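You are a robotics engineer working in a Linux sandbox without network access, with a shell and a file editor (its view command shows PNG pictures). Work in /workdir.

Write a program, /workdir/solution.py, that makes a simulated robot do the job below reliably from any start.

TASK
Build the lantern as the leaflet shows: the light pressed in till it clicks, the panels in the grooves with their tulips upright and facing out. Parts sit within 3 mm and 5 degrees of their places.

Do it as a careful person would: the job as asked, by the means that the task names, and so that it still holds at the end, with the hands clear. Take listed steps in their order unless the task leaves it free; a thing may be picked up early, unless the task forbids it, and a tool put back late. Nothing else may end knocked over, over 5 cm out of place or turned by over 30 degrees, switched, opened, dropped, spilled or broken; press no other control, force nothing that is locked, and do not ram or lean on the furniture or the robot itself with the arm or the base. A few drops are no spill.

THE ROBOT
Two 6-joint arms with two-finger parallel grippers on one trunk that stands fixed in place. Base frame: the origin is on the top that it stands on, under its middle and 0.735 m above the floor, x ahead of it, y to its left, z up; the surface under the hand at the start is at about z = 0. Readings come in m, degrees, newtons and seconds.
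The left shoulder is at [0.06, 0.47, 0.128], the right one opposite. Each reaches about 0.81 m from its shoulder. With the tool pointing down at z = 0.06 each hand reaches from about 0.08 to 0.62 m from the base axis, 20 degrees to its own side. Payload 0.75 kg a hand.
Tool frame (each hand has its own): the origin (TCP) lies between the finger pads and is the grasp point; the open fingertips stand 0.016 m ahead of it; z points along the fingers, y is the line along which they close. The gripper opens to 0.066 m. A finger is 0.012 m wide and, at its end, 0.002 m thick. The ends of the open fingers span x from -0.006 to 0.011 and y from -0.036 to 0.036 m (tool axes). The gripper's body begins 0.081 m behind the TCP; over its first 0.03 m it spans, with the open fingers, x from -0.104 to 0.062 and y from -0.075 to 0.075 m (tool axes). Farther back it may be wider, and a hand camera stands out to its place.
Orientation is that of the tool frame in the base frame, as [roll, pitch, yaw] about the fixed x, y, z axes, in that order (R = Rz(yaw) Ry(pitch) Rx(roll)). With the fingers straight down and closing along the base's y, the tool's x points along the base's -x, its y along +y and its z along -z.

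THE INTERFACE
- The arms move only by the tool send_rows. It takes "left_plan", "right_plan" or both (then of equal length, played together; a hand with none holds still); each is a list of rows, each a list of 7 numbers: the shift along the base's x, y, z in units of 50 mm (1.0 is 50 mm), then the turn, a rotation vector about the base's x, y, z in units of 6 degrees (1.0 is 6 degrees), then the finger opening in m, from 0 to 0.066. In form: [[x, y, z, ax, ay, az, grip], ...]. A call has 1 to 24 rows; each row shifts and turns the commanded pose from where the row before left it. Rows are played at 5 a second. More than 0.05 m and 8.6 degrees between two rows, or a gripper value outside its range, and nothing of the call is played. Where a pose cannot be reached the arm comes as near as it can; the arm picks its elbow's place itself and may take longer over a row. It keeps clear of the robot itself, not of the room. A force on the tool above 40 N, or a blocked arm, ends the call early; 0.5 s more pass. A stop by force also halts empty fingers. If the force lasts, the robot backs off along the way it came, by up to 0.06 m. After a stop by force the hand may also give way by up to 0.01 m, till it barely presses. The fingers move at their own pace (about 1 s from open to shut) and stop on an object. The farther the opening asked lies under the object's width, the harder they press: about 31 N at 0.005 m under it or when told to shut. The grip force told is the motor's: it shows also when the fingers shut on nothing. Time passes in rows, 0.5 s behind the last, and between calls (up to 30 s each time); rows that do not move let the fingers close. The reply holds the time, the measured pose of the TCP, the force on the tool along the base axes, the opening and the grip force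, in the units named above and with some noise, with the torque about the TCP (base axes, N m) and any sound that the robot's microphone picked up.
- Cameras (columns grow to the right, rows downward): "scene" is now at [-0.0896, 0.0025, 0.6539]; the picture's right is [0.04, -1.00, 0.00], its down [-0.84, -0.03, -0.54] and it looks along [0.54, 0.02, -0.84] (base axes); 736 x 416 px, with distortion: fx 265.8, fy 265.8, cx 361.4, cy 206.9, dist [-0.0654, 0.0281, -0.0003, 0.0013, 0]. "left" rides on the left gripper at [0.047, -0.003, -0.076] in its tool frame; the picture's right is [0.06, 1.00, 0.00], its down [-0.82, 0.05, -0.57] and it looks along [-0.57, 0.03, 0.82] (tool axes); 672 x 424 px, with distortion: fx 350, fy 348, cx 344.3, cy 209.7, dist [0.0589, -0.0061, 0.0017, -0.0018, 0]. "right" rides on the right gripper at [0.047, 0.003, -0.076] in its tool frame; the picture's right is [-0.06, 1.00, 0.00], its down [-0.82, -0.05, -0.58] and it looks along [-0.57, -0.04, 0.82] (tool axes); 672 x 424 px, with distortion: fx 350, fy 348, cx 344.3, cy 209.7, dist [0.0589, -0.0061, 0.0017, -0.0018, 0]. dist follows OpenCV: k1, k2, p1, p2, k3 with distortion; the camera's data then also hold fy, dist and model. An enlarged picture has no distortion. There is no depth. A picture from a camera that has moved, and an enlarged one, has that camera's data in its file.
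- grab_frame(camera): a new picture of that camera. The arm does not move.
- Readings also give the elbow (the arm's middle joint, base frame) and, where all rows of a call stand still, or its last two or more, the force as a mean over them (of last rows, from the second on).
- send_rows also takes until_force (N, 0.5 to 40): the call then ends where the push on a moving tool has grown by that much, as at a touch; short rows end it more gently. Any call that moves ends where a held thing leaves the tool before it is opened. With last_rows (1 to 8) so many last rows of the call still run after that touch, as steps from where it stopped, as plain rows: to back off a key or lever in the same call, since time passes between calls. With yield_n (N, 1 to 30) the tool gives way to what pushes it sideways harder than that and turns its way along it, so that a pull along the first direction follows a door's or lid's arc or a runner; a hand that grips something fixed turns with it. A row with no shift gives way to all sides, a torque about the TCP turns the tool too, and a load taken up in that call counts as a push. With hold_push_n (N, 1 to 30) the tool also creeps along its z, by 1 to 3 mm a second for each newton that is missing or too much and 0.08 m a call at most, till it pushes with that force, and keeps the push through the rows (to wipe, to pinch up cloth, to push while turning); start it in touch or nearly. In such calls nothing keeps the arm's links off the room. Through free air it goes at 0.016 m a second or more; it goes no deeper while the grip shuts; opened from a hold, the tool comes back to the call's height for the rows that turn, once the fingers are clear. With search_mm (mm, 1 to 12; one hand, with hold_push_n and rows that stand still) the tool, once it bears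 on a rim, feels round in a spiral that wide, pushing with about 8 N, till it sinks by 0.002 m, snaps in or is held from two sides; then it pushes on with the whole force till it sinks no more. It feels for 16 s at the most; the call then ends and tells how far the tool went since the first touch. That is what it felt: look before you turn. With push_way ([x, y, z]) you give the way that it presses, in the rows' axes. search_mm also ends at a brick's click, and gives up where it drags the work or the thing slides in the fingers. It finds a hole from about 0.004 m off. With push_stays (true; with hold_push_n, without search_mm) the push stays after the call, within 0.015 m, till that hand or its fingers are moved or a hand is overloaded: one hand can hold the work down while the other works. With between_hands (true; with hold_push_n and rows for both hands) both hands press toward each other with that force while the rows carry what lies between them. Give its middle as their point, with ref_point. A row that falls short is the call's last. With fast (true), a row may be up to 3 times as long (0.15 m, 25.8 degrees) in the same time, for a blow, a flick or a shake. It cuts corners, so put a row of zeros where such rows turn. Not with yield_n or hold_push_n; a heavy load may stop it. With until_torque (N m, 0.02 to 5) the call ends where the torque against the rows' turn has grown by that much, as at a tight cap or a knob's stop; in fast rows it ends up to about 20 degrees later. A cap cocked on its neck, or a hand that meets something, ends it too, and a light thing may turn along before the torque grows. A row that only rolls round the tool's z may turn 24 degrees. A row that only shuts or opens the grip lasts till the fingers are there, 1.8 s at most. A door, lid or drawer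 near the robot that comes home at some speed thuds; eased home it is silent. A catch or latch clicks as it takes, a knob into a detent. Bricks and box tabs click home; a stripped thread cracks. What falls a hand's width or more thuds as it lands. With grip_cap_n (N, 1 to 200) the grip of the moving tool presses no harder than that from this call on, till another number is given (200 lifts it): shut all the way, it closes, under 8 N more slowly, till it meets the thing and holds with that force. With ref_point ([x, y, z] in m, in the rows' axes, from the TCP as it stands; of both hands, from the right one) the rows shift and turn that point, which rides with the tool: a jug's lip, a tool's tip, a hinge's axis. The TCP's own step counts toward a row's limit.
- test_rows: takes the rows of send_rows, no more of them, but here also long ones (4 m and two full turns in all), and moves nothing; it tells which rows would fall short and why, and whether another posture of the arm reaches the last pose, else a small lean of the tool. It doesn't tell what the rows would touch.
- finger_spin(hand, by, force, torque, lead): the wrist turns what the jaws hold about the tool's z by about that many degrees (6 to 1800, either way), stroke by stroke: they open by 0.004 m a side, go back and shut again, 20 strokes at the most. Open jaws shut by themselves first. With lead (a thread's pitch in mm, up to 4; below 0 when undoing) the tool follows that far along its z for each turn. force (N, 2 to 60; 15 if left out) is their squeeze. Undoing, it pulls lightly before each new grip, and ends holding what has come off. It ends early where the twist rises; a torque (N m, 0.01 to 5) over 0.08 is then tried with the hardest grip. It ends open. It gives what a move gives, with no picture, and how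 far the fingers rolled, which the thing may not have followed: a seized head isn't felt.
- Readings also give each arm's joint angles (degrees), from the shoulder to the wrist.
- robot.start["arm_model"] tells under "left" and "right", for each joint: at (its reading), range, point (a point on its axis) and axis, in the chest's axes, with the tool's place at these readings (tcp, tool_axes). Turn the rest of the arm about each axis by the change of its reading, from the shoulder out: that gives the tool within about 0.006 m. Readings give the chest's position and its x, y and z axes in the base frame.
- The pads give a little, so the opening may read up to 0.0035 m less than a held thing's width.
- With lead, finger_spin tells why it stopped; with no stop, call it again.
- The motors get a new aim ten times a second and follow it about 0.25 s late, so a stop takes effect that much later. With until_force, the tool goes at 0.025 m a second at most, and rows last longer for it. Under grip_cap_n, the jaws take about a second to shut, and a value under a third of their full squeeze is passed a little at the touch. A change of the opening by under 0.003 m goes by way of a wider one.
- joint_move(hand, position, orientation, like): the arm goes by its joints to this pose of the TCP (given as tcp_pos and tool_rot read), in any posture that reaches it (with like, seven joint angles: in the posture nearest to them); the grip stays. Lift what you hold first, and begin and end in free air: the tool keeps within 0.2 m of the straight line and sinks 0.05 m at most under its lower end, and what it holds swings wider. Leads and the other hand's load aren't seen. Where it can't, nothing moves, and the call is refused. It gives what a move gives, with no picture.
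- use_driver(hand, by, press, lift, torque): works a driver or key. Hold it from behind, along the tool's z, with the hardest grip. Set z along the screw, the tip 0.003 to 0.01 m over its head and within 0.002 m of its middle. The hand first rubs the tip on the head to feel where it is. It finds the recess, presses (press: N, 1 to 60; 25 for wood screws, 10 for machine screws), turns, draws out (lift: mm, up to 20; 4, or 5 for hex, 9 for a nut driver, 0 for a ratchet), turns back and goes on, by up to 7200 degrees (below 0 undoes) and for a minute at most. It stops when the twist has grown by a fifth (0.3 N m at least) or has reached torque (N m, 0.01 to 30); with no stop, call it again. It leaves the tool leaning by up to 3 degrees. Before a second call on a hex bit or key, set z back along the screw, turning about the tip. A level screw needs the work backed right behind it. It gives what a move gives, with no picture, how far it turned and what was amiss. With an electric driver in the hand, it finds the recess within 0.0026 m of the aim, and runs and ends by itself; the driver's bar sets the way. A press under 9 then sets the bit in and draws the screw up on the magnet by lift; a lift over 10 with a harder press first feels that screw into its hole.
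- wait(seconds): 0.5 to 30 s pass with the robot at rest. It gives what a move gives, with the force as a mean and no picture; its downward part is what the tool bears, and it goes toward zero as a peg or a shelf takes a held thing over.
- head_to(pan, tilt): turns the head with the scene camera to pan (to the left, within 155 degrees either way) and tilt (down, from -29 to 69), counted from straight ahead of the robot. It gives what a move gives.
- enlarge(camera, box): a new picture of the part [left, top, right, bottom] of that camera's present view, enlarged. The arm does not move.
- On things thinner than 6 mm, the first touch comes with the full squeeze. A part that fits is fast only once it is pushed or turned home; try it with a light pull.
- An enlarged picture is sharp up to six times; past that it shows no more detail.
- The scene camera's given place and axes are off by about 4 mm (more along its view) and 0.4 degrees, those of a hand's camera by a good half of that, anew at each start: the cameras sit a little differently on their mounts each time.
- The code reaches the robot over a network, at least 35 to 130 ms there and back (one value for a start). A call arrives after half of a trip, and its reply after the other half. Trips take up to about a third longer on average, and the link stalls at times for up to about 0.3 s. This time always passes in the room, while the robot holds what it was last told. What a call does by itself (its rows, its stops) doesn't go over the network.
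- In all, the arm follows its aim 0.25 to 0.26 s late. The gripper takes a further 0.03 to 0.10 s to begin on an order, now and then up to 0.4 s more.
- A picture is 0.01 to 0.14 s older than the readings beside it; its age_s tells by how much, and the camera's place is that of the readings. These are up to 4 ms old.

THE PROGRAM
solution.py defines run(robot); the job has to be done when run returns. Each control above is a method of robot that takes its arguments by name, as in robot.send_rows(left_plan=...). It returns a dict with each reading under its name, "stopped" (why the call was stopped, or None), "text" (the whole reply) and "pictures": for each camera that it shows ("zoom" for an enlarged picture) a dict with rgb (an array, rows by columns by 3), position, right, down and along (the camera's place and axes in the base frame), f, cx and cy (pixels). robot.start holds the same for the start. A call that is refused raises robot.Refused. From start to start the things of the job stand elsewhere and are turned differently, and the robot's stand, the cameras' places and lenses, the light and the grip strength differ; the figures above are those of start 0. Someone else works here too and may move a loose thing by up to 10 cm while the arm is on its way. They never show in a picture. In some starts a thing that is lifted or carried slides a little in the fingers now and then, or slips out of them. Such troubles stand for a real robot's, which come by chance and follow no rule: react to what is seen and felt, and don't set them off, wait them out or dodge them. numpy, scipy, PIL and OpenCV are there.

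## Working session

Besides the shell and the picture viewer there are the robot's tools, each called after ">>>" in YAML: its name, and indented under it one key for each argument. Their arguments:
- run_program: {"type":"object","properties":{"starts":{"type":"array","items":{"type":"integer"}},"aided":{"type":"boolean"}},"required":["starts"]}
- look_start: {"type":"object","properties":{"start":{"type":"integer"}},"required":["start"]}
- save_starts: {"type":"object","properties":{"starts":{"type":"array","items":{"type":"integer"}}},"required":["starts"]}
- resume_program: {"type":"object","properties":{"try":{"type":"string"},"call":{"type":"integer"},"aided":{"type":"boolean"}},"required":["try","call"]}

Start 0 reads:
t: 0.0
left_tcp_pos: [0.3169, 0.1573, 0.2533]
left_tool_rot: [179.0, -0.8, 179.8]
left_force: [-0.4, 1.1, -0.3]
left_torque: [0.01, -0.01, 0.02]
left_opening: 0.0659
left_gripper_force: 0.0
left_joint angles: [50.6, 10.3, 0.0, 71.9, 0.0, 99.1, 50.3]
left_elbow: [0.131, 0.3829, 0.413]
right_tcp_pos: [0.3113, -0.167, 0.2784]
right_tool_rot: [-179.2, -0.8, -179.5]
right_force: [0.8, 0.6, 0.3]
right_torque: [0.05, 0.01, 0.02]
right_opening: 0.0659
right_gripper_force: 0.2
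right_joint angles: [50.3, 8.7, 0.0, 69.3, 0.1, 103.2, 49.8]
right_elbow: [0.1271, -0.3901, 0.4159]
chest position: [-0.0001, -0.0002, 0.1278]
chest axes: [[1.0, 0.0004, 0.0], [-0.0004, 1.0, 0.0], [0.0, 0.0, 1.0]]
head pan, tilt: [2.0, 57.2]
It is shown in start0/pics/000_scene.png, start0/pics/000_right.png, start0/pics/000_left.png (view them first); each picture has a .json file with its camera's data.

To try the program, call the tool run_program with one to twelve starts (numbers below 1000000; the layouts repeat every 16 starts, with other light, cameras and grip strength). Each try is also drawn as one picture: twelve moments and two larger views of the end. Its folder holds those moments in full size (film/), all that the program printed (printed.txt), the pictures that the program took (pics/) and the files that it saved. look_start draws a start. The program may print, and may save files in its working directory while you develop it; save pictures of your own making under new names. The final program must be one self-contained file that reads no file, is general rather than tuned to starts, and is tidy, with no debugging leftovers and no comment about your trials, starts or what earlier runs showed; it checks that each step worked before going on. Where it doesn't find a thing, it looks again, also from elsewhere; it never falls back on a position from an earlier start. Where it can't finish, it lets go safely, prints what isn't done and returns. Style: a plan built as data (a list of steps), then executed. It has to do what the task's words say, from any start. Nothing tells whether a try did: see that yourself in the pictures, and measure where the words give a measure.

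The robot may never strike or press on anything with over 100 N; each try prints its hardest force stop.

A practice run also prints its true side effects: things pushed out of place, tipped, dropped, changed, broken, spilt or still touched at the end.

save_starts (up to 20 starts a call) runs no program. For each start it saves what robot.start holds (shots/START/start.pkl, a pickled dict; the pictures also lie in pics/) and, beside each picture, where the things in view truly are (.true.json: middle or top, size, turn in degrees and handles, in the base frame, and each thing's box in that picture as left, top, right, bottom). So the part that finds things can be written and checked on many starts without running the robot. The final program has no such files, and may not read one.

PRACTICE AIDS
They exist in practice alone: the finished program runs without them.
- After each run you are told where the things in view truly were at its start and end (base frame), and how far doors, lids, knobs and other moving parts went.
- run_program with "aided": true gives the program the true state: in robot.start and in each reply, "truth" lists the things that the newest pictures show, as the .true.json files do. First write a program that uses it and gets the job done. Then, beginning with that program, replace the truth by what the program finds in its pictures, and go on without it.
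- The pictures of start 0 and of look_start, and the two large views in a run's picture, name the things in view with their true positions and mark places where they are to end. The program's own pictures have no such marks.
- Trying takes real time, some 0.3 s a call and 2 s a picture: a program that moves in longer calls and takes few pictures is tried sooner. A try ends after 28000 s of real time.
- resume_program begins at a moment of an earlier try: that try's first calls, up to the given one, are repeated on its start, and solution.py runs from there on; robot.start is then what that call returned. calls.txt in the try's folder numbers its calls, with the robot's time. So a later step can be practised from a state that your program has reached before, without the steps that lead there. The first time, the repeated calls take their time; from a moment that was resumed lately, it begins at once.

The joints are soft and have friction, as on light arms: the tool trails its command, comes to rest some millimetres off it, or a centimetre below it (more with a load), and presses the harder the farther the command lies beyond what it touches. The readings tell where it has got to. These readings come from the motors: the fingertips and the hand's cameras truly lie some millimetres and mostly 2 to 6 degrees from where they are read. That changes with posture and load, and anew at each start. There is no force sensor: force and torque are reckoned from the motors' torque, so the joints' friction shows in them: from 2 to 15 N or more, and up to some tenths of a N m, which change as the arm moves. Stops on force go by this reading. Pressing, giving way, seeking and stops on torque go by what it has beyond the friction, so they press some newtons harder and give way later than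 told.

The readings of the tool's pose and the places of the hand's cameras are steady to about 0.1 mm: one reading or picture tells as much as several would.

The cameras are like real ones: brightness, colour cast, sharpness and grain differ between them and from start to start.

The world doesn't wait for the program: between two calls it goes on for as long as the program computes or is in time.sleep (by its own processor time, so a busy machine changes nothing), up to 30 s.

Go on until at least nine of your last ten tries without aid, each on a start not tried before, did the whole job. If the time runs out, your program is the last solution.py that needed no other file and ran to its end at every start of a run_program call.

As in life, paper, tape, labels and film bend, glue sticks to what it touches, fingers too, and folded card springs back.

```bash
cd /workdir; ls -laR . | head -50; for f in start0/pics/*.json; do echo $f; cat $f; echo; done; nproc; python3 -V
```

```text
.:
total 16
drwxr-xr-x  4 agent agent 4096 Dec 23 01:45 .
drwxr-xr-x 22 root  root  4096 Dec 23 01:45 ..
drwxr-xr-x  2 agent agent 4096 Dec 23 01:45 pics
drwxr-xr-x  3 agent agent 4096 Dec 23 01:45 start0

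./pics:
total 8
drwxr-xr-x 2 agent agent 4096 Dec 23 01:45 .
drwxr-xr-x 4 agent agent 4096 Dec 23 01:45 ..

./start0:
total 12
drwxr-xr-x 3 agent agent 4096 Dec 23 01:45 .
drwxr-xr-x 4 agent agent 4096 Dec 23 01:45 ..
drwxr-xr-x 2 agent agent 4096 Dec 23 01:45 pics

./start0/pics:
total 1176
drwxr-xr-x 2 agent agent   4096 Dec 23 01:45 .
drwxr-xr-x 3 agent agent   4096 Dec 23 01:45 ..
-rw-r--r-- 1 agent agent    275 Jan  1  1970 000_left.json
-rw-r--r-- 1 agent agent 348618 Jan  1  1970 000_left.png
-rw-r--r-- 1 agent agent    280 Jan  1  1970 000_right.json
-rw-r--r-- 1 agent agent 420086 Jan  1  1970 000_right.png
-rw-r--r-- 1 agent agent    276 Jan  1  1970 000_scene.json
-rw-r--r-- 1 agent agent 405641 Jan  1  1970 000_scene.png
start0/pics/000_left.json
{"position": [0.2705, 0.1534, 0.3298], "right": [-0.0572, 0.9983, 0.0173], "down": [0.8249, 0.0374, 0.564], "along": [0.5624, 0.0465, -0.8256], "f": 350.0, "cx": 344.3, "cy": 209.7, "fy": 348.0, "dist": [0.0589, -0.0061, 0.0017, -0.0018, 0], "model": "radial", "age_s": 0.02}
start0/pics/000_right.json
{"position": [0.2656, -0.1641, 0.3556], "right": [0.0505, 0.9985, -0.0158], "down": [0.8248, -0.0328, 0.5645], "along": [0.5632, -0.0415, -0.8253], "f": 350.0, "cx": 344.3, "cy": 209.7, "fy": 348.0, "dist": [0.0589, -0.0061, 0.0017, -0.0018, 0], "model": "radial", "age_s": 0.026}
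start0/pics/000_scene.json
{"position": [-0.0896, 0.0025, 0.6539], "right": [0.0362, -0.9993, 0.0], "down": [-0.84, -0.0304, -0.5418], "along": [0.5414, 0.0196, -0.8405], "f": 265.8, "cx": 361.4, "cy": 206.9, "fy": 265.8, "dist": [-0.0654, 0.0281, -0.0003, 0.0013, 0], "model": "radial", "age_s": 0.023}
2
Python 3.13.15
```

View /workdir/start0/pics/000_scene.png

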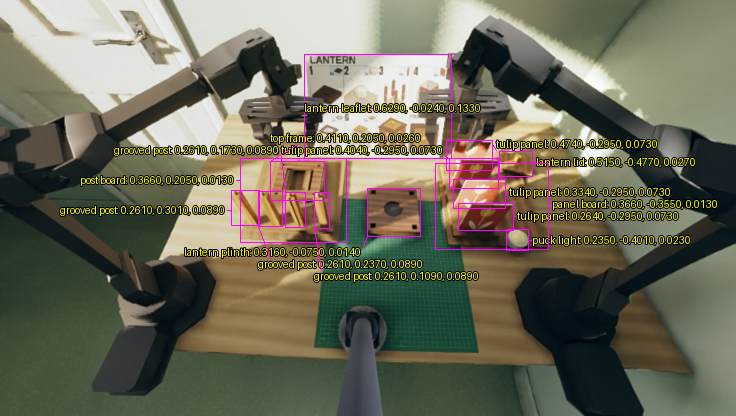

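View /workdir/start0/pics/000_right.png

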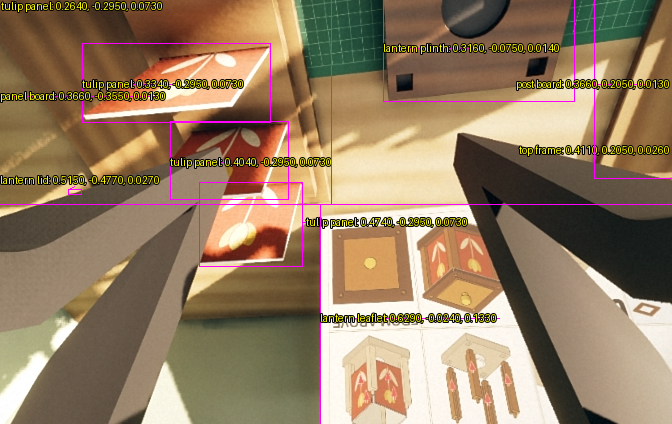

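View /workdir/start0/pics/000_left.png

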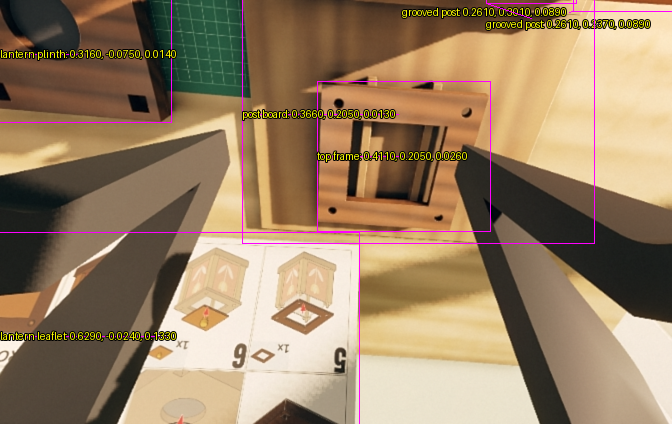

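>>> save_starts:
  starts: [0,1,2,3,4,5,6,7,8,9,10,11,12,13,14,15]

```text
shots/0: start.pkl, pics/000_scene.true.json, pics/000_right.true.json, pics/000_left.true.json
shots/1: start.pkl, pics/000_scene.true.json, pics/000_right.true.json, pics/000_left.true.json
shots/2: start.pkl, pics/000_scene.true.json, pics/000_right.true.json, pics/000_left.true.json
shots/3: start.pkl, pics/000_scene.true.json, pics/000_right.true.json, pics/000_left.true.json
shots/4: start.pkl, pics/000_scene.true.json, pics/000_right.true.json, pics/000_left.true.json
shots/5: start.pkl, pics/000_scene.true.json, pics/000_right.true.json, pics/000_left.true.json
shots/6: start.pkl, pics/000_scene.true.json, pics/000_right.true.json, pics/000_left.true.json
shots/7: start.pkl, pics/000_scene.true.json, pics/000_right.true.json, pics/000_left.true.json
shots/8: start.pkl, pics/000_scene.true.json, pics/000_right.true.json, pics/000_left.true.json
shots/9: start.pkl, pics/000_scene.true.json, pics/000_right.true.json, pics/000_left.true.json
shots/10: start.pkl, pics/000_scene.true.json, pics/000_right.true.json, pics/000_left.true.json
shots/11: start.pkl, pics/000_scene.true.json, pics/000_right.true.json, pics/000_left.true.json
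shots/12: start.pkl, pics/000_scene.true.json, pics/000_right.true.json, pics/000_left.true.json
shots/13: start.pkl, pics/000_scene.true.json, pics/000_right.true.json, pics/000_left.true.json
shots/14: start.pkl, pics/000_scene.true.json, pics/000_right.true.json, pics/000_left.true.json
shots/15: start.pkl, pics/000_scene.true.json, pics/000_right.true.json, pics/000_left.true.json
```

```bash
cd /workdir; cat shots/0/pics/000_scene.true.json; echo; python3 -c "
import pickle
s=pickle.load(open('shots/0/start.pkl','rb'))
for k,v in s.items():
    if k=='pictures':
        for c,p in v.items(): print(c,{a:(b if a!='rgb' else b.shape) for a,b in p.items()})
    else: print(k,repr(v))
"; ls shots/0/pics; pip list 2>/dev/null
```

```text
{"time_s": 0.0, "things": [{"name": "lantern plinth", "centre": [0.316, -0.075, 0.014], "size": [0.14, 0.14, 0.028], "yaw": -90.0, "tilt": 0, "foot_top_z": [0.0, 0.028], "box": [367, 188, 420, 236]}, {"name": "grooved post", "centre": [0.261, 0.301, 0.089], "size": [0.02, 0.02, 0.158], "yaw": 0.0, "tilt": 0, "foot_top_z": [0.01, 0.168], "box": [231, 190, 259, 225]}, {"name": "tulip panel", "centre": [0.264, -0.295, 0.073], "size": [0.098, 0.003, 0.128], "yaw": -90.0, "tilt": 3, "foot_top_z": [0.009, 0.137], "box": [458, 203, 513, 230]}, {"name": "grooved post", "centre": [0.261, 0.237, 0.089], "size": [0.02, 0.02, 0.158], "yaw": 0.0, "tilt": 0, "foot_top_z": [0.01, 0.168], "box": [258, 191, 282, 226]}, {"name": "tulip panel", "centre": [0.334, -0.295, 0.073], "size": [0.098, 0.003, 0.128], "yaw": -90.0, "tilt": 3, "foot_top_z": [0.009, 0.137], "box": [453, 179, 505, 208]}, {"name": "grooved post", "centre": [0.261, 0.173, 0.089], "size": [0.02, 0.02, 0.158], "yaw": -180.0, "tilt": 0, "foot_top_z": [0.01, 0.168], "box": [285, 192, 305, 227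]}, {"name": "tulip panel", "centre": [0.404, -0.295, 0.073], "size": [0.098, 0.003, 0.128], "yaw": -90.0, "tilt": 3, "foot_top_z": [0.009, 0.137], "box": [449, 158, 498, 188]}, {"name": "grooved post", "centre": [0.261, 0.109, 0.089], "size": [0.02, 0.02, 0.158], "yaw": -90.0, "tilt": 0, "foot_top_z": [0.01, 0.168], "box": [314, 192, 329, 228]}, {"name": "tulip panel", "centre": [0.474, -0.295, 0.073], "size": [0.098, 0.003, 0.128], "yaw": -90.0, "tilt": 3, "foot_top_z": [0.009, 0.137], "box": [446, 140, 492, 170]}, {"name": "top frame", "centre": [0.411, 0.205, 0.026], "size": [0.14, 0.14, 0.009], "yaw": -90.0, "tilt": 0, "foot_top_z": [0.021, 0.03], "box": [270, 161, 324, 200]}, {"name": "lantern lid", "centre": [0.515, -0.477, 0.027], "size": [0.096, 0.096, 0.036], "yaw": -18.0, "tilt": 10, "foot_top_z": [-0.002, 0.055], "box": [499, 151, 532, 176]}, {"name": "puck light", "centre": [0.235, -0.401, 0.023], "size": [0.05, 0.05, 0.028], "yaw": 140.0, "tilt": 0, "foot_top_z": [0.009, 0.037], "box": [506, 229, 528, 250]}, {"name": "post board", "centre": [0.366, 0.205, 0.013], "size": [0.27, 0.29, 0.025], "yaw": -90.0, "tilt": 0, "foot_top_z": [0.0, 0.025], "box": [240, 158, 346, 242]}, {"name": "panel board", "centre": [0.366, -0.355, 0.013], "size": [0.27, 0.29, 0.025], "yaw": -90.0, "tilt": 0, "foot_top_z": [0.0, 0.025], "box": [435, 163, 548, 249]}, {"name": "lantern leaflet", "centre": [0.629, -0.024, 0.133], "size": [0.42, 0.193, 0.265], "yaw": -89.0, "tilt": 0, "foot_top_z": [0.0, 0.265], "box": [304, 54, 451, 158]}]}
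stopped None
text 't: 0.0\nleft_tcp_pos: [0.3169, 0.1573, 0.2533]\nleft_tool_rot: [179.0, -0.8, 179.8]\nleft_force: [-0.4, 1.1, -0.3]\nleft_torque: [0.01, -0.01, 0.02]\nleft_opening: 0.0659\nleft_gripper_force: 0.0\nleft_joint angles: [50.6, 10.3, 0.0, 71.9, 0.0, 99.1, 50.3]\nleft_elbow: [0.131, 0.3829, 0.413]\nright_tcp_pos: [0.3113, -0.167, 0.2784]\nright_tool_rot: [-179.2, -0.8, -179.5]\nright_force: [0.8, 0.6, 0.3]\nright_torque: [0.05, 0.01, 0.02]\nright_opening: 0.0659\nright_gripper_force: 0.2\nright_joint angles: [50.3, 8.7, 0.0, 69.3, 0.1, 103.2, 49.8]\nright_elbow: [0.1271, -0.3901, 0.4159]\nchest position: [-0.0001, -0.0002, 0.1278]\nchest axes: [[1.0, 0.0004, 0.0], [-0.0004, 1.0, 0.0], [0.0, 0.0, 1.0]]\nhead pan, tilt: [2.0, 57.2]'
t 0.0
left_tcp_pos [0.3169, 0.1573, 0.2533]
left_tool_rot [179.0, -0.8, 179.8]
left_force [-0.4, 1.1, -0.3]
left_torque [0.01, -0.01, 0.02]
left_opening 0.0659
left_gripper_force 0.0
left_joint angles [50.6, 10.3, 0.0, 71.9, 0.0, 99.1, 50.3]
left_elbow [0.131, 0.3829, 0.413]
right_tcp_pos [0.3113, -0.167, 0.2784]
right_tool_rot [-179.2, -0.8, -179.5]
right_force [0.8, 0.6, 0.3]
right_torque [0.05, 0.01, 0.02]
right_opening 0.0659
right_gripper_force 0.2
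right_joint angles [50.3, 8.7, 0.0, 69.3, 0.1, 103.2, 49.8]
right_elbow [0.1271, -0.3901, 0.4159]
chest position [-0.0001, -0.0002, 0.1278]
chest axes [[1.0, 0.0004, 0.0], [-0.0004, 1.0, 0.0], [0.0, 0.0, 1.0]]
head pan, tilt [2.0, 57.2]
scene {'position': array([-0.0896,  0.0025,  0.6539]), 'right': array([ 0.0362, -0.9993,  0.    ]), 'down': array([-0.84  , -0.0304, -0.5418]), 'along': array([ 0.5414,  0.0196, -0.8405]), 'f': 265.8, 'cx': 361.4, 'cy': 206.9, 'fy': 265.8, 'dist': array([-0.0654,  0.0281, -0.0003,  0.0013,  0.    ]), 'model': 'radial', 'age_s': 0.023, 'rgb': (416, 736, 3)}
right {'position': array([ 0.2656, -0.1641,  0.3556]), 'right': array([ 0.0505,  0.9985, -0.0158]), 'down': array([ 0.8248, -0.0328,  0.5645]), 'along': array([ 0.5632, -0.0415, -0.8253]), 'f': 350.0, 'cx': 344.3, 'cy': 209.7, 'fy': 348.0, 'dist': array([ 0.0589, -0.0061,  0.0017, -0.0018,  0.    ]), 'model': 'radial', 'age_s': 0.026, 'rgb': (424, 672, 3)}
left {'position': array([0.2705, 0.1534, 0.3298]), 'right': array([-0.0572,  0.9983,  0.0173]), 'down': array([0.8249, 0.0374, 0.564 ]), 'along': array([ 0.5624,  0.0465, -0.8256]), 'f': 350.0, 'cx': 344.3, 'cy': 209.7, 'fy': 348.0, 'dist': array([ 0.0589, -0.0061,  0.0017, -0.0018,  0.    ]), 'model': 'radial', 'age_s': 0.02, 'rgb': (424, 672, 3)}
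arm_model {'left': {'at': [50.59, 10.3, 0.0, 71.92, 0.03, 99.09, 50.33], 'range': [[-175.0, 175.0], [-104.0, 70.0], [0.0, 0.0], [2.0, 178.0], [-175.0, 175.0], [-105.0, 126.0], [-175.0, 175.0]], 'point': [[0.06, 0.47, -0.048], [0.06, 0.47, 0.0], [0.06, 0.47, 0.0], [0.1312, 0.3833, 0.2846], [0.257, 0.2302, 0.3116], [0.3199, 0.1536, 0.3252], [0.3184, 0.1555, 0.2205]], 'axis': [[0.0, 0.0, -1.0], [0.7726, 0.6348, 0.0], [0.0, 0.0, 0.0], [0.7726, 0.6348, 0.0], [-0.629, 0.7655, -0.1354], [0.7727, 0.6348, -0.0006], [0.0149, -0.0173, 0.9997]], 'slides': [False, False, False, False, False, False, False], 'tcp': [0.317, 0.1571, 0.1255], 'tool_axes': [[-0.9999, 0.0038, 0.0142], [0.004, 0.9998, 0.0172], [-0.0141, 0.0173, -0.9998]]}, 'right': {'at': [50.3, 8.7, 0.0, 69.28, 0.11, 103.18, 49.84], 'range': [[-175.0, 175.0], [-104.0, 70.0], [0.0, 0.0], [2.0, 178.0], [-175.0, 175.0], [-105.0, 126.0], [-175.0, 175.0]], 'point': [[0.06, -0.47, -0.048], [0.06, -0.47, 0.0], [0.06, -0.47, 0.0], [0.1266, -0.3898, 0.2876], [0.2515, -0.2393, 0.3292], [0.314, -0.164, 0.3501], [0.3125, -0.1655, 0.2453]], 'axis': [[0.0, 0.0, 1.0], [-0.7694, 0.6387, 0.0], [0.0, 0.0, 0.0], [-0.7694, 0.6387, 0.0], [0.6247, 0.7526, 0.2082], [-0.7697, 0.6384, 0.0018], [-0.0143, -0.0144, -0.9998]], 'slides': [False, False, False, False, False, False, False], 'tcp': [0.3112, -0.1669, 0.1504], 'tool_axes': [[-0.9999, -0.0075, 0.0136], [-0.0077, 0.9999, -0.0143], [-0.0135, -0.0144, -0.9998]]}}
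000_left.json
000_left.png
000_left.true.json
000_right.json
000_right.png
000_right.true.json
000_scene.json
000_scene.png
000_scene.true.json
```

```bash
cd /workdir; python3 -c "
from PIL import Image
for b in range(2):
    im=Image.new('RGB',(736*2,416*4))
    for i in range(8):
        im.paste(Image.open(f'shots/{b*8+i}/pics/000_scene.png'),((i%2)*736,(i//2)*416))
    im.save(f'pics/all{b}.png')
"
```

```text
(no output)
```

View /workdir/pics/all0.png

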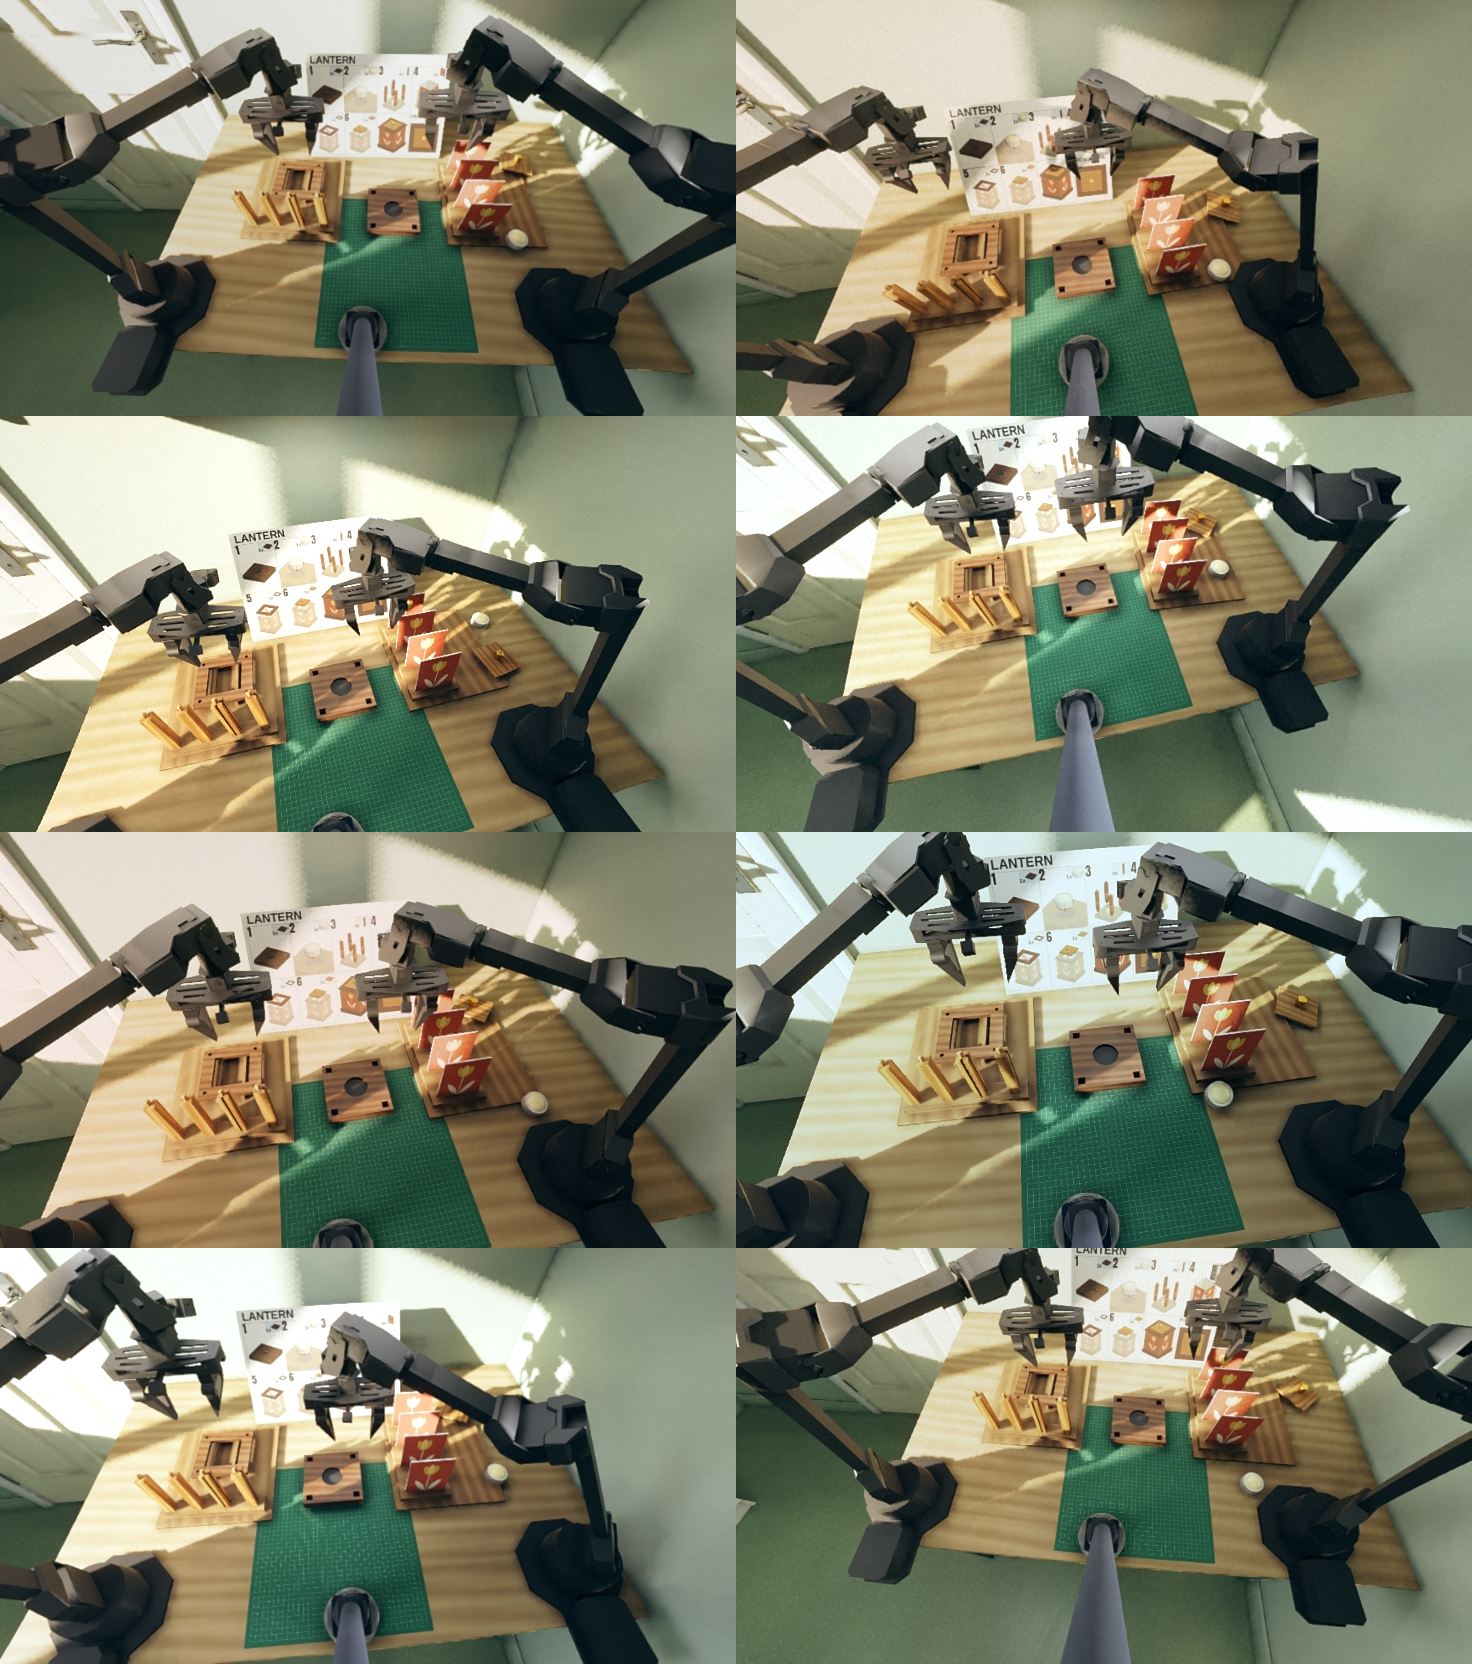

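```bash
cd /workdir; python3 -c "
import json,pickle
for s in range(16):
    t=json.load(open(f'shots/{s}/pics/000_scene.true.json'))['things']
    st=pickle.load(open(f'shots/{s}/start.pkl','rb'))
    sc=st['pictures']['scene']
    print('==',s,st['head pan, tilt'],sc['position'],sc['f'],st['pictures']['left']['f'],st['left_tcp_pos'],st['right_tcp_pos'], st['chest position'])
    o=[]
    for n in ['lantern plinth','grooved post','tulip panel','top frame','lantern lid','puck light','post board','panel board','lantern leaflet']:
        L=[x for x in t if x['name']==n]
        if n in('grooved post','tulip panel'):
            o.append(n[-5:]+':'+str(L[0]['centre'][:2])+str(L[-1]['centre'][:2])+str([int(x['yaw']) for x in L])+str([x['tilt'] for x in L]))
        else:
            o.append(n[-10:]+':'+' '.join(f\"{x['centre']} {int(x['yaw'])} t{x['tilt']}\" for x in L))
    print(' | '.join(o).replace(', ',','))
"; python3 -c "
import cv2,scipy,numpy;print(cv2.__version__,scipy.__version__,numpy.__version__)
import importlib
for m in ['matplotlib','torch','sklearn','mujoco','skimage','numba']:
    try: importlib.import_module(m);print(m)
    except Exception as e: print('no',m)
"; which gcc g++; free -g
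```

```text
== 0 [2.0, 57.2] [-0.0896  0.0025  0.6539] 265.8 350.0 [0.3169, 0.1573, 0.2533] [0.3113, -0.167, 0.2784] [-0.0001, -0.0002, 0.1278]
ern plinth:[0.316,-0.075,0.014] -90 t0 |  post:[0.261,0.301][0.261,0.109][0,0,-180,-90][0,0,0,0] | panel:[0.264,-0.295][0.474,-0.295][-90,-90,-90,-90][3,3,3,3] | top frame:[0.411,0.205,0.026] -90 t0 | antern lid:[0.515,-0.477,0.027] -18 t10 | puck light:[0.235,-0.401,0.023] 140 t0 | post board:[0.366,0.205,0.013] -90 t0 | anel board:[0.366,-0.355,0.013] -90 t0 | rn leaflet:[0.629,-0.024,0.133] -89 t0
== 1 [-9.3, 52.5] [-0.0856 -0.0122  0.6598] 277.7 350.0 [0.3615, 0.2835, 0.2209] [0.3433, -0.0775, 0.2186] [0.0001, -0.0, 0.128]
ern plinth:[0.216,-0.025,0.014] -90 t0 |  post:[0.161,0.351][0.161,0.159][0,0,-180,-90][0,0,0,0] | panel:[0.164,-0.245][0.374,-0.245][-90,-90,-90,-90][3,3,3,3] | top frame:[0.311,0.255,0.026] -90 t0 | antern lid:[0.338,-0.457,0.025] 66 t8 | puck light:[0.149,-0.358,0.023] 121 t0 | post board:[0.266,0.255,0.013] -90 t0 | anel board:[0.266,-0.305,0.013] -90 t0 | rn leaflet:[0.526,0.065,0.133] -91 t0
== 2 [-14.5, 46.4] [-0.0816 -0.0202  0.6681] 304.6 350.0 [0.3161, 0.1577, 0.2202] [0.3191, -0.149, 0.2203] [0.0, 0.0001, 0.1281]
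ern plinth:[0.316,-0.075,0.014] -90 t0 |  post:[0.261,0.301][0.261,0.109][0,0,180,-90][0,0,0,0] | panel:[0.264,-0.295][0.474,-0.295][-90,-90,-90,-90][3,3,3,3] | top frame:[0.411,0.205,0.026] -90 t0 | antern lid:[0.3,-0.497,0.026] 12 t10 | puck light:[0.445,-0.531,0.014] -11 t0 | post board:[0.366,0.205,0.013] -90 t0 | anel board:[0.366,-0.355,0.013] -90 t0 | rn leaflet:[0.632,-0.073,0.133] -91 t0
== 3 [-12.1, 62.7] [-0.0973 -0.0134  0.6474] 277.7 350.0 [0.3314, 0.1219, 0.2201] [0.2674, -0.1069, 0.2707] [0.0, 0.0002, 0.1283]
ern plinth:[0.316,-0.075,0.014] -90 t0 |  post:[0.261,0.301][0.261,0.109][0,0,180,-90][0,0,0,0] | panel:[0.262,-0.307][0.471,-0.322][-94,-94,-94,-94][3,3,3,3] | top frame:[0.411,0.205,0.026] -90 t0 | antern lid:[0.495,-0.472,0.027] -132 t0 | puck light:[0.307,-0.455,0.023] 41 t0 | post board:[0.366,0.205,0.013] -90 t0 | anel board:[0.359,-0.374,0.013] -94 t0 | rn leaflet:[0.632,-0.057,0.133] -89 t0
== 4 [-10.4, 49.6] [-0.0831 -0.0141  0.6637] 335.8 350.0 [0.3272, 0.1332, 0.2458] [0.3176, -0.1532, 0.2203] [0.0001, 0.0, 0.128]
ern plinth:[0.316,-0.075,0.014] -90 t0 |  post:[0.261,0.301][0.261,0.109][0,0,180,-90][0,0,0,0] | panel:[0.264,-0.295][0.474,-0.295][-90,-90,-90,-90][3,3,3,3] | top frame:[0.411,0.205,0.026] -90 t0 | antern lid:[0.522,-0.439,0.026] 49 t8 | puck light:[0.206,-0.458,0.02] 25 t15 | post board:[0.366,0.205,0.013] -90 t0 | anel board:[0.366,-0.355,0.013] -90 t0 | rn leaflet:[0.63,-0.07,0.133] -91 t0
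== 5 [-7.6, 54.6] [-0.0874 -0.0096  0.6572] 365.7 350.0 [0.3372, 0.1051, 0.2581] [0.3273, -0.1304, 0.2196] [-0.0001, 0.0, 0.128]
ern plinth:[0.316,-0.075,0.014] -90 t0 |  post:[0.261,0.301][0.261,0.109][0,0,-180,-90][0,0,0,0] | panel:[0.259,-0.308][0.469,-0.304][-89,-89,-89,-89][3,3,3,3] | top frame:[0.411,0.205,0.026] -90 t0 | antern lid:[0.398,-0.539,0.023] -121 t6 | puck light:[0.201,-0.281,0.02] 109 t15 | post board:[0.366,0.205,0.013] -90 t0 | anel board:[0.362,-0.366,0.013] -89 t0 | rn leaflet:[0.63,-0.075,0.133] -89 t0
== 6 [-4.9, 53.8] [-0.0862 -0.0064  0.6582] 306.4 350.0 [0.2733, 0.2257, 0.3229] [0.2866, -0.0155, 0.2186] [-0.0001, -0.0001, 0.1281]
ern plinth:[0.316,0.025,0.014] -90 t0 |  post:[0.261,0.401][0.261,0.209][0,0,-180,-90][0,0,0,0] | panel:[0.264,-0.195][0.474,-0.195][-90,-90,-90,-90][3,3,3,3] | top frame:[0.411,0.305,0.026] -90 t0 | antern lid:[0.527,-0.338,0.025] 151 t8 | puck light:[0.29,-0.384,0.023] 165 t0 | post board:[0.366,0.305,0.013] -90 t0 | anel board:[0.366,-0.255,0.013] -90 t0 | rn leaflet:[0.627,0.031,0.133] -89 t0
== 7 [5.1, 64.0] [-0.0977  0.0054  0.646 ] 275.2 350.0 [0.3245, 0.1398, 0.2201] [0.3665, -0.1999, 0.2203] [-0.0001, -0.0001, 0.128]
ern plinth:[0.316,-0.075,0.014] -90 t0 |  post:[0.261,0.301][0.261,0.109][0,0,-180,-90][0,0,0,0] | panel:[0.264,-0.295][0.474,-0.295][-90,-90,-90,-90][3,3,3,3] | top frame:[0.411,0.205,0.026] -90 t0 | antern lid:[0.458,-0.547,0.022] 134 t5 | puck light:[0.16,-0.359,0.014] -163 t0 | post board:[0.366,0.205,0.013] -90 t0 | anel board:[0.366,-0.355,0.013] -90 t0 | rn leaflet:[0.634,-0.075,0.133] -90 t0
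== 8 [14.2, 45.6] [-0.0808  0.02    0.6693] 296.6 350.0 [0.2682, 0.2314, 0.3154] [0.2841, -0.0451, 0.2402] [0.0001, -0.0002, 0.1281]
ern plinth:[0.316,0.025,0.014] -90 t0 |  post:[0.261,0.401][0.261,0.209][0,0,-180,-90][0,0,0,0] | panel:[0.26,-0.211][0.47,-0.208][-89,-89,-89,-89][3,3,3,3] | top frame:[0.411,0.305,0.026] -90 t0 | antern lid:[0.388,-0.34,0.027] -65 t0 | puck light: | post board:[0.366,0.305,0.013] -90 t0 | anel board:[0.363,-0.269,0.013] -89 t0 | rn leaflet:[0.63,0.031,0.133] -89 t0
== 9 [-2.9, 48.9] [-0.0814 -0.004   0.6647] 355.1 350.0 [0.32, 0.1484, 0.2204] [0.3634, -0.2044, 0.2207] [-0.0001, -0.0001, 0.1281]
ern plinth:[0.316,-0.075,0.014] -90 t0 |  post:[0.261,0.301][0.261,0.109][0,0,180,-90][0,0,0,0] | panel:[0.261,-0.321][0.471,-0.319][-89,-89,-89,-89][3,3,3,3] | top frame:[0.411,0.205,0.026] -90 t0 | antern lid:[0.481,-0.45,0.027] 168 t0 | puck light:[0.236,-0.479,0.023] -99 t0 | post board:[0.366,0.205,0.013] -90 t0 | anel board:[0.364,-0.38,0.013] -89 t0 | rn leaflet:[0.634,-0.075,0.133] -90 t0
== 10 [-8.7, 55.1] [-0.0881 -0.0111  0.6565] 319.1 350.0 [0.3368, 0.1055, 0.2195] [0.3142, -0.1631, 0.2893] [0.0001, -0.0003, 0.1279]
ern plinth:[0.316,-0.075,0.014] -90 t0 |  post:[0.261,0.301][0.261,0.109][0,0,-180,-90][0,0,0,0] | panel:[0.264,-0.295][0.474,-0.295][-90,-90,-90,-90][3,3,3,3] | top frame:[0.411,0.205,0.026] -90 t0 | antern lid:[0.454,-0.482,0.027] 95 t0 | puck light:[0.309,-0.42,0.023] -77 t0 | post board:[0.366,0.205,0.013] -90 t0 | anel board:[0.366,-0.355,0.013] -90 t0 | rn leaflet:[0.625,-0.055,0.133] -90 t0
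== 11 [-4.7, 55.6] [-0.0881 -0.0059  0.6557] 364.4 350.0 [0.3221, 0.1444, 0.2205] [0.3296, -0.1246, 0.2565] [0.0, 0.0, 0.1278]
ern plinth:[0.316,-0.075,0.014] -90 t0 |  post:[0.261,0.301][0.261,0.109][0,0,180,-90][0,0,0,0] | panel:[0.264,-0.295][0.474,-0.295][-90,-90,-90,-90][3,3,3,3] | top frame:[0.411,0.205,0.026] -90 t0 | antern lid:[0.427,-0.516,0.024] -115 t7 | puck light:[0.164,-0.238,0.014] -85 t0 | post board:[0.366,0.205,0.013] -90 t0 | anel board:[0.366,-0.355,0.013] -90 t0 | rn leaflet:[0.629,-0.069,0.133] -90 t0
== 12 [1.0, 52.2] [-0.0843  0.0013  0.6603] 335.6 350.0 [0.3451, 0.2363, 0.2213] [0.2739, -0.0885, 0.2753] [0.0002, 0.0001, 0.1279]
ern plinth:[0.316,-0.025,0.014] -90 t0 |  post:[0.261,0.351][0.261,0.159][0,0,180,-90][0,0,0,0] | panel:[0.26,-0.259][0.47,-0.252][-88,-88,-88,-88][3,3,3,3] | top frame:[0.411,0.255,0.026] -90 t0 | antern lid:[0.472,-0.402,0.027] 134 t0 | puck light:[0.214,-0.401,0.021] -131 t19 | post board:[0.366,0.255,0.013] -90 t0 | anel board:[0.364,-0.315,0.013] -88 t0 | rn leaflet:[0.632,-0.05,0.133] -91 t0
== 13 [-11.0, 59.8] [-0.0937 -0.0129  0.6507] 324.0 350.0 [0.3198, 0.1501, 0.2198] [0.3231, -0.1406, 0.22] [0.0002, 0.0001, 0.1281]
ern plinth:[0.316,-0.075,0.014] -90 t0 |  post:[0.261,0.301][0.261,0.109][0,0,180,-90][0,0,0,0] | panel:[0.272,-0.305][0.482,-0.313][-92,-92,-92,-92][3,3,3,3] | top frame:[0.411,0.205,0.026] -90 t0 | antern lid:[0.448,-0.499,0.027] 137 t0 | puck light:[0.169,-0.2,0.014] -26 t0 | post board:[0.366,0.205,0.013] -90 t0 | anel board:[0.372,-0.369,0.013] -92 t0 | rn leaflet:[0.634,-0.075,0.133] -90 t0
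== 14 [-5.5, 55.7] [-0.0882 -0.007   0.6557] 331.6 350.0 [0.3185, 0.1534, 0.2413] [0.3234, -0.1391, 0.2194] [-0.0001, -0.0, 0.128]
ern plinth:[0.316,-0.075,0.014] -90 t0 |  post:[0.261,0.301][0.261,0.109][0,0,-180,-90][0,0,0,0] | panel:[0.264,-0.295][0.474,-0.295][-90,-90,-90,-90][3,3,3,3] | top frame:[0.411,0.205,0.026] -90 t0 | antern lid:[0.285,-0.477,0.027] -99 t0 | puck light:[0.616,-0.369,0.014] 5 t0 | post board:[0.366,0.205,0.013] -90 t0 | anel board:[0.366,-0.355,0.013] -90 t0 | rn leaflet:[0.634,-0.075,0.133] -90 t0
== 15 [7.8, 51.1] [-0.084   0.0104  0.6617] 286.4 350.0 [0.4035, 0.3469, 0.2205] [0.2868, -0.0134, 0.2189] [0.0001, 0.0001, 0.128]
ern plinth:[0.316,0.025,0.014] -90 t0 |  post:[0.261,0.401][0.261,0.209][0,0,-180,-90][0,0,0,0] | panel:[0.267,-0.199][0.476,-0.217][-95,-95,-95,-95][3,3,3,3] | top frame:[0.411,0.305,0.026] -90 t0 | antern lid:[0.312,-0.369,0.027] 8 t0 | puck light:[0.194,-0.308,0.019] 52 t12 | post board:[0.366,0.305,0.013] -90 t0 | anel board:[0.363,-0.268,0.013] -95 t0 | rn leaflet:[0.632,-0.025,0.133] -90 t0
4.12.0 1.16.1 2.3.5
no matplotlib
no torch
no sklearn
mujoco
no skimage
no numba
               total        used        free      shared  buff/cache   available
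Mem:               3           0           3           0           0           3
Swap:              0           0           0which: no gcc in (/usr/local/sbin:/usr/local/bin:/usr/sbin:/usr/bin:/sbin:/bin)
which: no g++ in (/usr/local/sbin:/usr/local/bin:/usr/sbin:/usr/bin:/sbin:/bin)
```

```bash
cd /workdir; cat > solution.py <<'EOF'
import numpy as np
def proj(c,P):
    d=np.asarray(P)-c['position']
    x,y,z=d@c['right'],d@c['down'],d@c['along']
    x/=z;y/=z;k=c.get('dist',[0]*5);r=x*x+y*y;s=1+k[0]*r+k[1]*r*r
    return c['cx']+c['f']*x*s,c['cy']+c['f']*y*s
def run(robot):
    r=robot.send_rows(left_plan=[[0,0.8,0.3,0,0,0,0.066]]*7,right_plan=[[0,-0.8,0.3,0,0,0,0.066]]*7)
    print(r['text'],r.keys(),r['pictures'].keys())
    r=robot.head_to(pan=-2,tilt=38)
    print(r['text'],r['pictures'].keys())
    c=robot.grab_frame(camera='scene')['pictures']['scene']
    def z(P,w):
        u,v=proj(c,P)
        r=robot.enlarge(camera='scene',box=[int(u-w),int(v-w*.7),int(u+w),int(v+w*.7)])
        print(r['text'],{k:(v if k!='rgb' else v.shape) for k,v in r['pictures']['zoom'].items()})
    z([0.629,-0.024,0.133],80)
    for y in (0.13,0.03,-0.075,-0.18):
        z([0.66,y,0.18],30)
        z([0.58,y,0.07],30)
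    r=robot.head_to(pan=0,tilt=58)
    c=robot.grab_frame(camera='scene')['pictures']['scene']
    z([0.316,-0.075,0.02],50)
    z([0.261,0.2,0.09],60)
    z([0.411,0.205,0.02],50)
    z([0.35,-0.35,0.05],80)
EOF
```

```text
(no output)
```

>>> run_program:
  starts: [0]
  aided: true

```text
start 0: the program ran to its end; ended at 6 s after 18 calls; force stops 0; side effects: none; picture: runs/002_start0/film.png
truly, at the start (base frame, m): lantern plinth middle [0.316, -0.075, 0.014], turned -90.0 degrees; grooved post middle [0.261, 0.301, 0.089], turned 0.0 degrees; tulip panel middle [0.264, -0.295, 0.073], turned -90.0 degrees; grooved post middle [0.261, 0.237, 0.089], turned 0.0 degrees; tulip panel middle [0.334, -0.295, 0.073], turned -90.0 degrees; grooved post middle [0.261, 0.173, 0.089], turned -180.0 degrees; tulip panel middle [0.404, -0.295, 0.073], turned -90.0 degrees; grooved post middle [0.261, 0.109, 0.089], turned -90.0 degrees; tulip panel middle [0.474, -0.295, 0.073], turned -90.0 degrees; top frame middle [0.411, 0.205, 0.026], turned -90.0 degrees; lantern lid middle [0.515, -0.477, 0.027], turned -18.0 degrees; puck light middle [0.235, -0.401, 0.023], turned 140.0 degrees; post board middle [0.366, 0.205, 0.013], turned -90.0 degrees; panel board middle [0.366, -0.355, 0.013], turned -90.0 degrees; lantern leaflet middle [0.629, -0.024, 0.133], turned -89.0 degrees
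truly, at the end (base frame, m): lantern plinth middle [0.316, -0.075, 0.014], turned -90.0 degrees; grooved post middle [0.261, 0.301, 0.089], turned 0.0 degrees; tulip panel middle [0.264, -0.295, 0.073], turned -90.0 degrees; grooved post middle [0.261, 0.237, 0.089], turned 0.0 degrees; tulip panel middle [0.334, -0.295, 0.073], turned -90.0 degrees; grooved post middle [0.261, 0.173, 0.089], turned -180.0 degrees; tulip panel middle [0.404, -0.295, 0.073], turned -90.0 degrees; grooved post middle [0.261, 0.109, 0.089], turned -90.0 degrees; tulip panel middle [0.474, -0.295, 0.073], turned -90.0 degrees; top frame middle [0.411, 0.205, 0.026], turned -90.0 degrees; lantern lid middle [0.515, -0.477, 0.027], turned -18.0 degrees; puck light middle [0.235, -0.401, 0.023], turned 140.0 degrees; panel board middle [0.366, -0.355, 0.013], turned -90.0 degrees; post board middle [0.366, 0.205, 0.013], turned -90.0 degrees
an f, cx and cy of its own {'position': array([-0.0727, -0.0031,  0.6806]), 'right': array([-0.0347, -0.9994,  0.    ]), 'down': array([-0.6148,  0.0213, -0.7884]), 'along': array([ 0.7879, -0.0274, -0.6151]), 'f': 2626.1, 'cx': 233.1, 'cy': 385.1, 'age_s': 0.025, 'rgb': (416, 736, 3)}
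9.88 times; it has an f, cx and cy of its own {'position': array([-0.0727, -0.0031,  0.6806]), 'right': array([-0.0347, -0.9994,  0.    ]), 'down': array([-0.6148,  0.0213, -0.7884]), 'along': array([ 0.7879, -0.0274, -0.6151]), 'f': 2626.1, 'cx': 223.1, 'cy': -20.9, 'age_s': 0.038, 'rgb': (416, 736, 3)}
9.86 times; it has an f, cx and cy of its own {'position': array([-0.0727, -0.0031,  0.6806]), 'right': array([-0.0347, -0.9994,  0.    ]), 'down': array([-0.6148,  0.0213, -0.7884]), 'along': array([ 0.7879, -0.0274, -0.6151]), 'f': 2620.8, 'cx': -73.5, 'cy': 385.2, 'age_s': 0.051, 'rgb': (416, 736, 3)}
9.84 times; it has an f, cx and cy of its own {'position': array([-0.0727, -0.0031,  0.6806]), 'right': array([-0.0347, -0.9994,  0.    ]), 'down': array([-0.6148,  0.0213, -0.7884]), 'along': array([ 0.7879, -0.0274, -0.6151]), 'f': 2615.6, 'cx': -82.9, 'cy': -10.9, 'age_s': 0.041, 'rgb': (416, 736, 3)}
5.92 times; it has an f, cx and cy of its own {'position': array([-0.0904,  0.    ,  0.653 ]), 'right': array([-3.e-04, -1.e+00,  0.e+00]), 'down': array([-8.472e-01,  2.000e-04, -5.313e-01]), 'along': array([ 5.313e-01, -1.000e-04, -8.472e-01]), 'f': 1572.5, 'cx': 215.4, 'cy': 225.1, 'age_s': 0.028, 'rgb': (416, 736, 3)}
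4.86 times; it has an f, cx and cy of its own {'position': array([-0.0904,  0.    ,  0.653 ]), 'right': array([-3.e-04, -1.e+00,  0.e+00]), 'down': array([-8.472e-01,  2.000e-04, -5.313e-01]), 'along': array([ 5.313e-01, -1.000e-04, -8.472e-01]), 'f': 1291.1, 'cx': 765.3, 'cy': 207.3, 'age_s': 0.051, 'rgb': (416, 736, 3)}
5.85 times; it has an f, cx and cy of its own {'position': array([-0.0904,  0.    ,  0.653 ]), 'right': array([-3.e-04, -1.e+00,  0.e+00]), 'down': array([-8.472e-01,  2.000e-04, -5.313e-01]), 'along': array([ 5.313e-01, -1.000e-04, -8.472e-01]), 'f': 1553.9, 'cx': 774.1, 'cy': 385.3, 'age_s': 0.031, 'rgb': (416, 736, 3)}
3.61 times; it has an f, cx and cy of its own {'position': array([-0.0904,  0.    ,  0.653 ]), 'right': array([-3.e-04, -1.e+00,  0.e+00]), 'down': array([-8.472e-01,  2.000e-04, -5.313e-01]), 'along': array([ 5.313e-01, -1.000e-04, -8.472e-01]), 'f': 958.4, 'cx': -85.0, 'cy': 278.1, 'age_s': 0.044, 'rgb': (416, 736, 3)}
```

```bash
cd /workdir; ls runs/002_start0 runs/002_start0/*/; head -c 2500 runs/002_start0/printed.txt; cat runs/002_start0/calls.txt | cut -c1-150
```

```text
runs/002_start0:
calls.txt
film
film.png
pics
printed.txt
solution.py

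runs/002_start0/film/:
00_0s.png
01_0s.png
02_3s.png
03_3s.png
04_3s.png
05_3s.png
06_5s.png
07_5s.png
08_5s.png
09_5s.png
10_6s.png
11_6s.png

runs/002_start0/pics/:
000_left.json
000_left.png
000_right.json
000_right.png
000_scene.json
000_scene.png
003_scene.json
003_scene.png
004_zoom.json
004_zoom.png
005_zoom.json
005_zoom.png
006_zoom.json
006_zoom.png
007_zoom.json
007_zoom.png
008_zoom.json
008_zoom.png
009_zoom.json
009_zoom.png
010_zoom.json
010_zoom.png
011_zoom.json
011_zoom.png
012_zoom.json
012_zoom.png
014_scene.json
014_scene.png
015_zoom.json
015_zoom.png
016_zoom.json
016_zoom.png
017_zoom.json
017_zoom.png
018_zoom.json
018_zoom.png
t: 2.0
left_tcp_pos: [0.3168, 0.4355, 0.3598]
left_tool_rot: [179.6, -1.6, -180.0]
left_force: [-1.0, 0.0, -4.3]
left_torque: [0.0, -0.05, 0.09]
left_opening: 0.0659
left_gripper_force: 0.0
left_joint angles: [7.8, -12.6, 0.0, 77.8, -0.2, 116.5, 7.7]
left_elbow: [0.0529, 0.4709, 0.434]
right_tcp_pos: [0.3149, -0.4473, 0.3797]
right_tool_rot: [179.9, -1.5, -179.7]
right_force: [-0.5, 0.6, -5.0]
right_torque: [0.05, -0.05, -0.08]
right_opening: 0.0659
right_gripper_force: 0.1
right_joint angles: [4.9, -11.4, 0.0, 72.4, 0.3, 120.6, 4.7]
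right_elbow: [0.059, -0.4698, 0.434]
left joints allow a turn about the tool's z of: [180.0, -160.0]
right joints allow a turn about the tool's z of: [170.0, -180.0]
chest position: [-0.0001, -0.0002, 0.1278]
chest axes: [[1.0, 0.0, 0.0], [0.0, 1.0, 0.0], [0.0, 0.0, 1.0]]
head pan, tilt: [2.0, 57.2] dict_keys(['stopped', 'text', 't', 'left_tcp_pos', 'left_tool_rot', 'left_force', 'left_torque', 'left_opening', 'left_gripper_force', 'left_joint angles', 'left_elbow', 'right_tcp_pos', 'right_tool_rot', 'right_force', 'right_torque', 'right_opening', 'right_gripper_force', 'right_joint angles', 'right_elbow', "left joints allow a turn about the tool's z of", "right joints allow a turn about the tool's z of", 'chest position', 'chest axes', 'head pan, tilt', 'truth', 'pictures']) dict_keys([])
t: 3.3
left_tcp_pos: [0.3165, 0.4353, 0.3609]
left_tool_rot: [179.6, -1.6, 179.9]
left_force: [-1.6, -0.1, -3.9]
left_torque: [0.07, -0.08, 0.11]
left_opening: 0.0659
left_gripper_force: 0.0
left_joint angles: [7.8, -12.6, 0.0, 77.6, -0.2, 116.7, 7.6]
left_elbow: [0.0529, 0.4709, 0.434]
right_tcp_pos: [0.3147, -0.4475, 0.3805]
right_tool_rot: [179.9, -1.5, -179.6]
right_force: [-0.2, 0.4, -3.9]
right_torque: [0.03, -0.05, -0.11]
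right_opening: 0.0659
right_gripper_force: 0.1
right_joint angles: [4.9, -11.4, 0.0, 72.2, 0.2, 120.7, 4.6]
right_elbow: [0.059, -0.4698, 0.434]
chest position: [-0.0001, -0.0002, 0.1278]
chest axes: [[1.0, 0.0, 0.0], [0.0, 1.0, 0.0], [0.0, 0.0, 1.0]]
head pan, tilt: [-2.0, 38.0] dict_keys([])
3.68 times; it has an f, cx and cy of its own {'position': array([-0.0727, -0.0031,  0.6806]), 'right': array([-0.0347, -0.9994,  0.    ]), 'down': array([-0.6148,  0.0213, -0.7884]), 'along': array([ 0.7879, -0.0274, -0.6151]), 'f': 977.7, 'cx': 373.5, 'cy': 211.2, 'age_s': 0.03, 'rgb': (416, 736, 3)}
9.84 times; it has an f, cx and cy of its own {'position': array([-0.0727, -0.0031,  0.6806]), 'right': array([-0.0347, -0.99941 2.0 s send_rows
2 3.3 s head_to
3 3.4 s grab_frame
4 3.4 s enlarge
5 3.5 s enlarge
6 3.6 s enlarge
7 3.7 s enlarge
8 3.8 s enlarge
9 3.9 s enlarge
10 3.9 s enlarge
11 4.0 s enlarge
12 4.1 s enlarge
13 5.4 s head_to
14 5.5 s grab_frame
15 5.6 s enlarge
16 5.7 s enlarge
17 5.7 s enlarge
18 5.8 s enlarge
```

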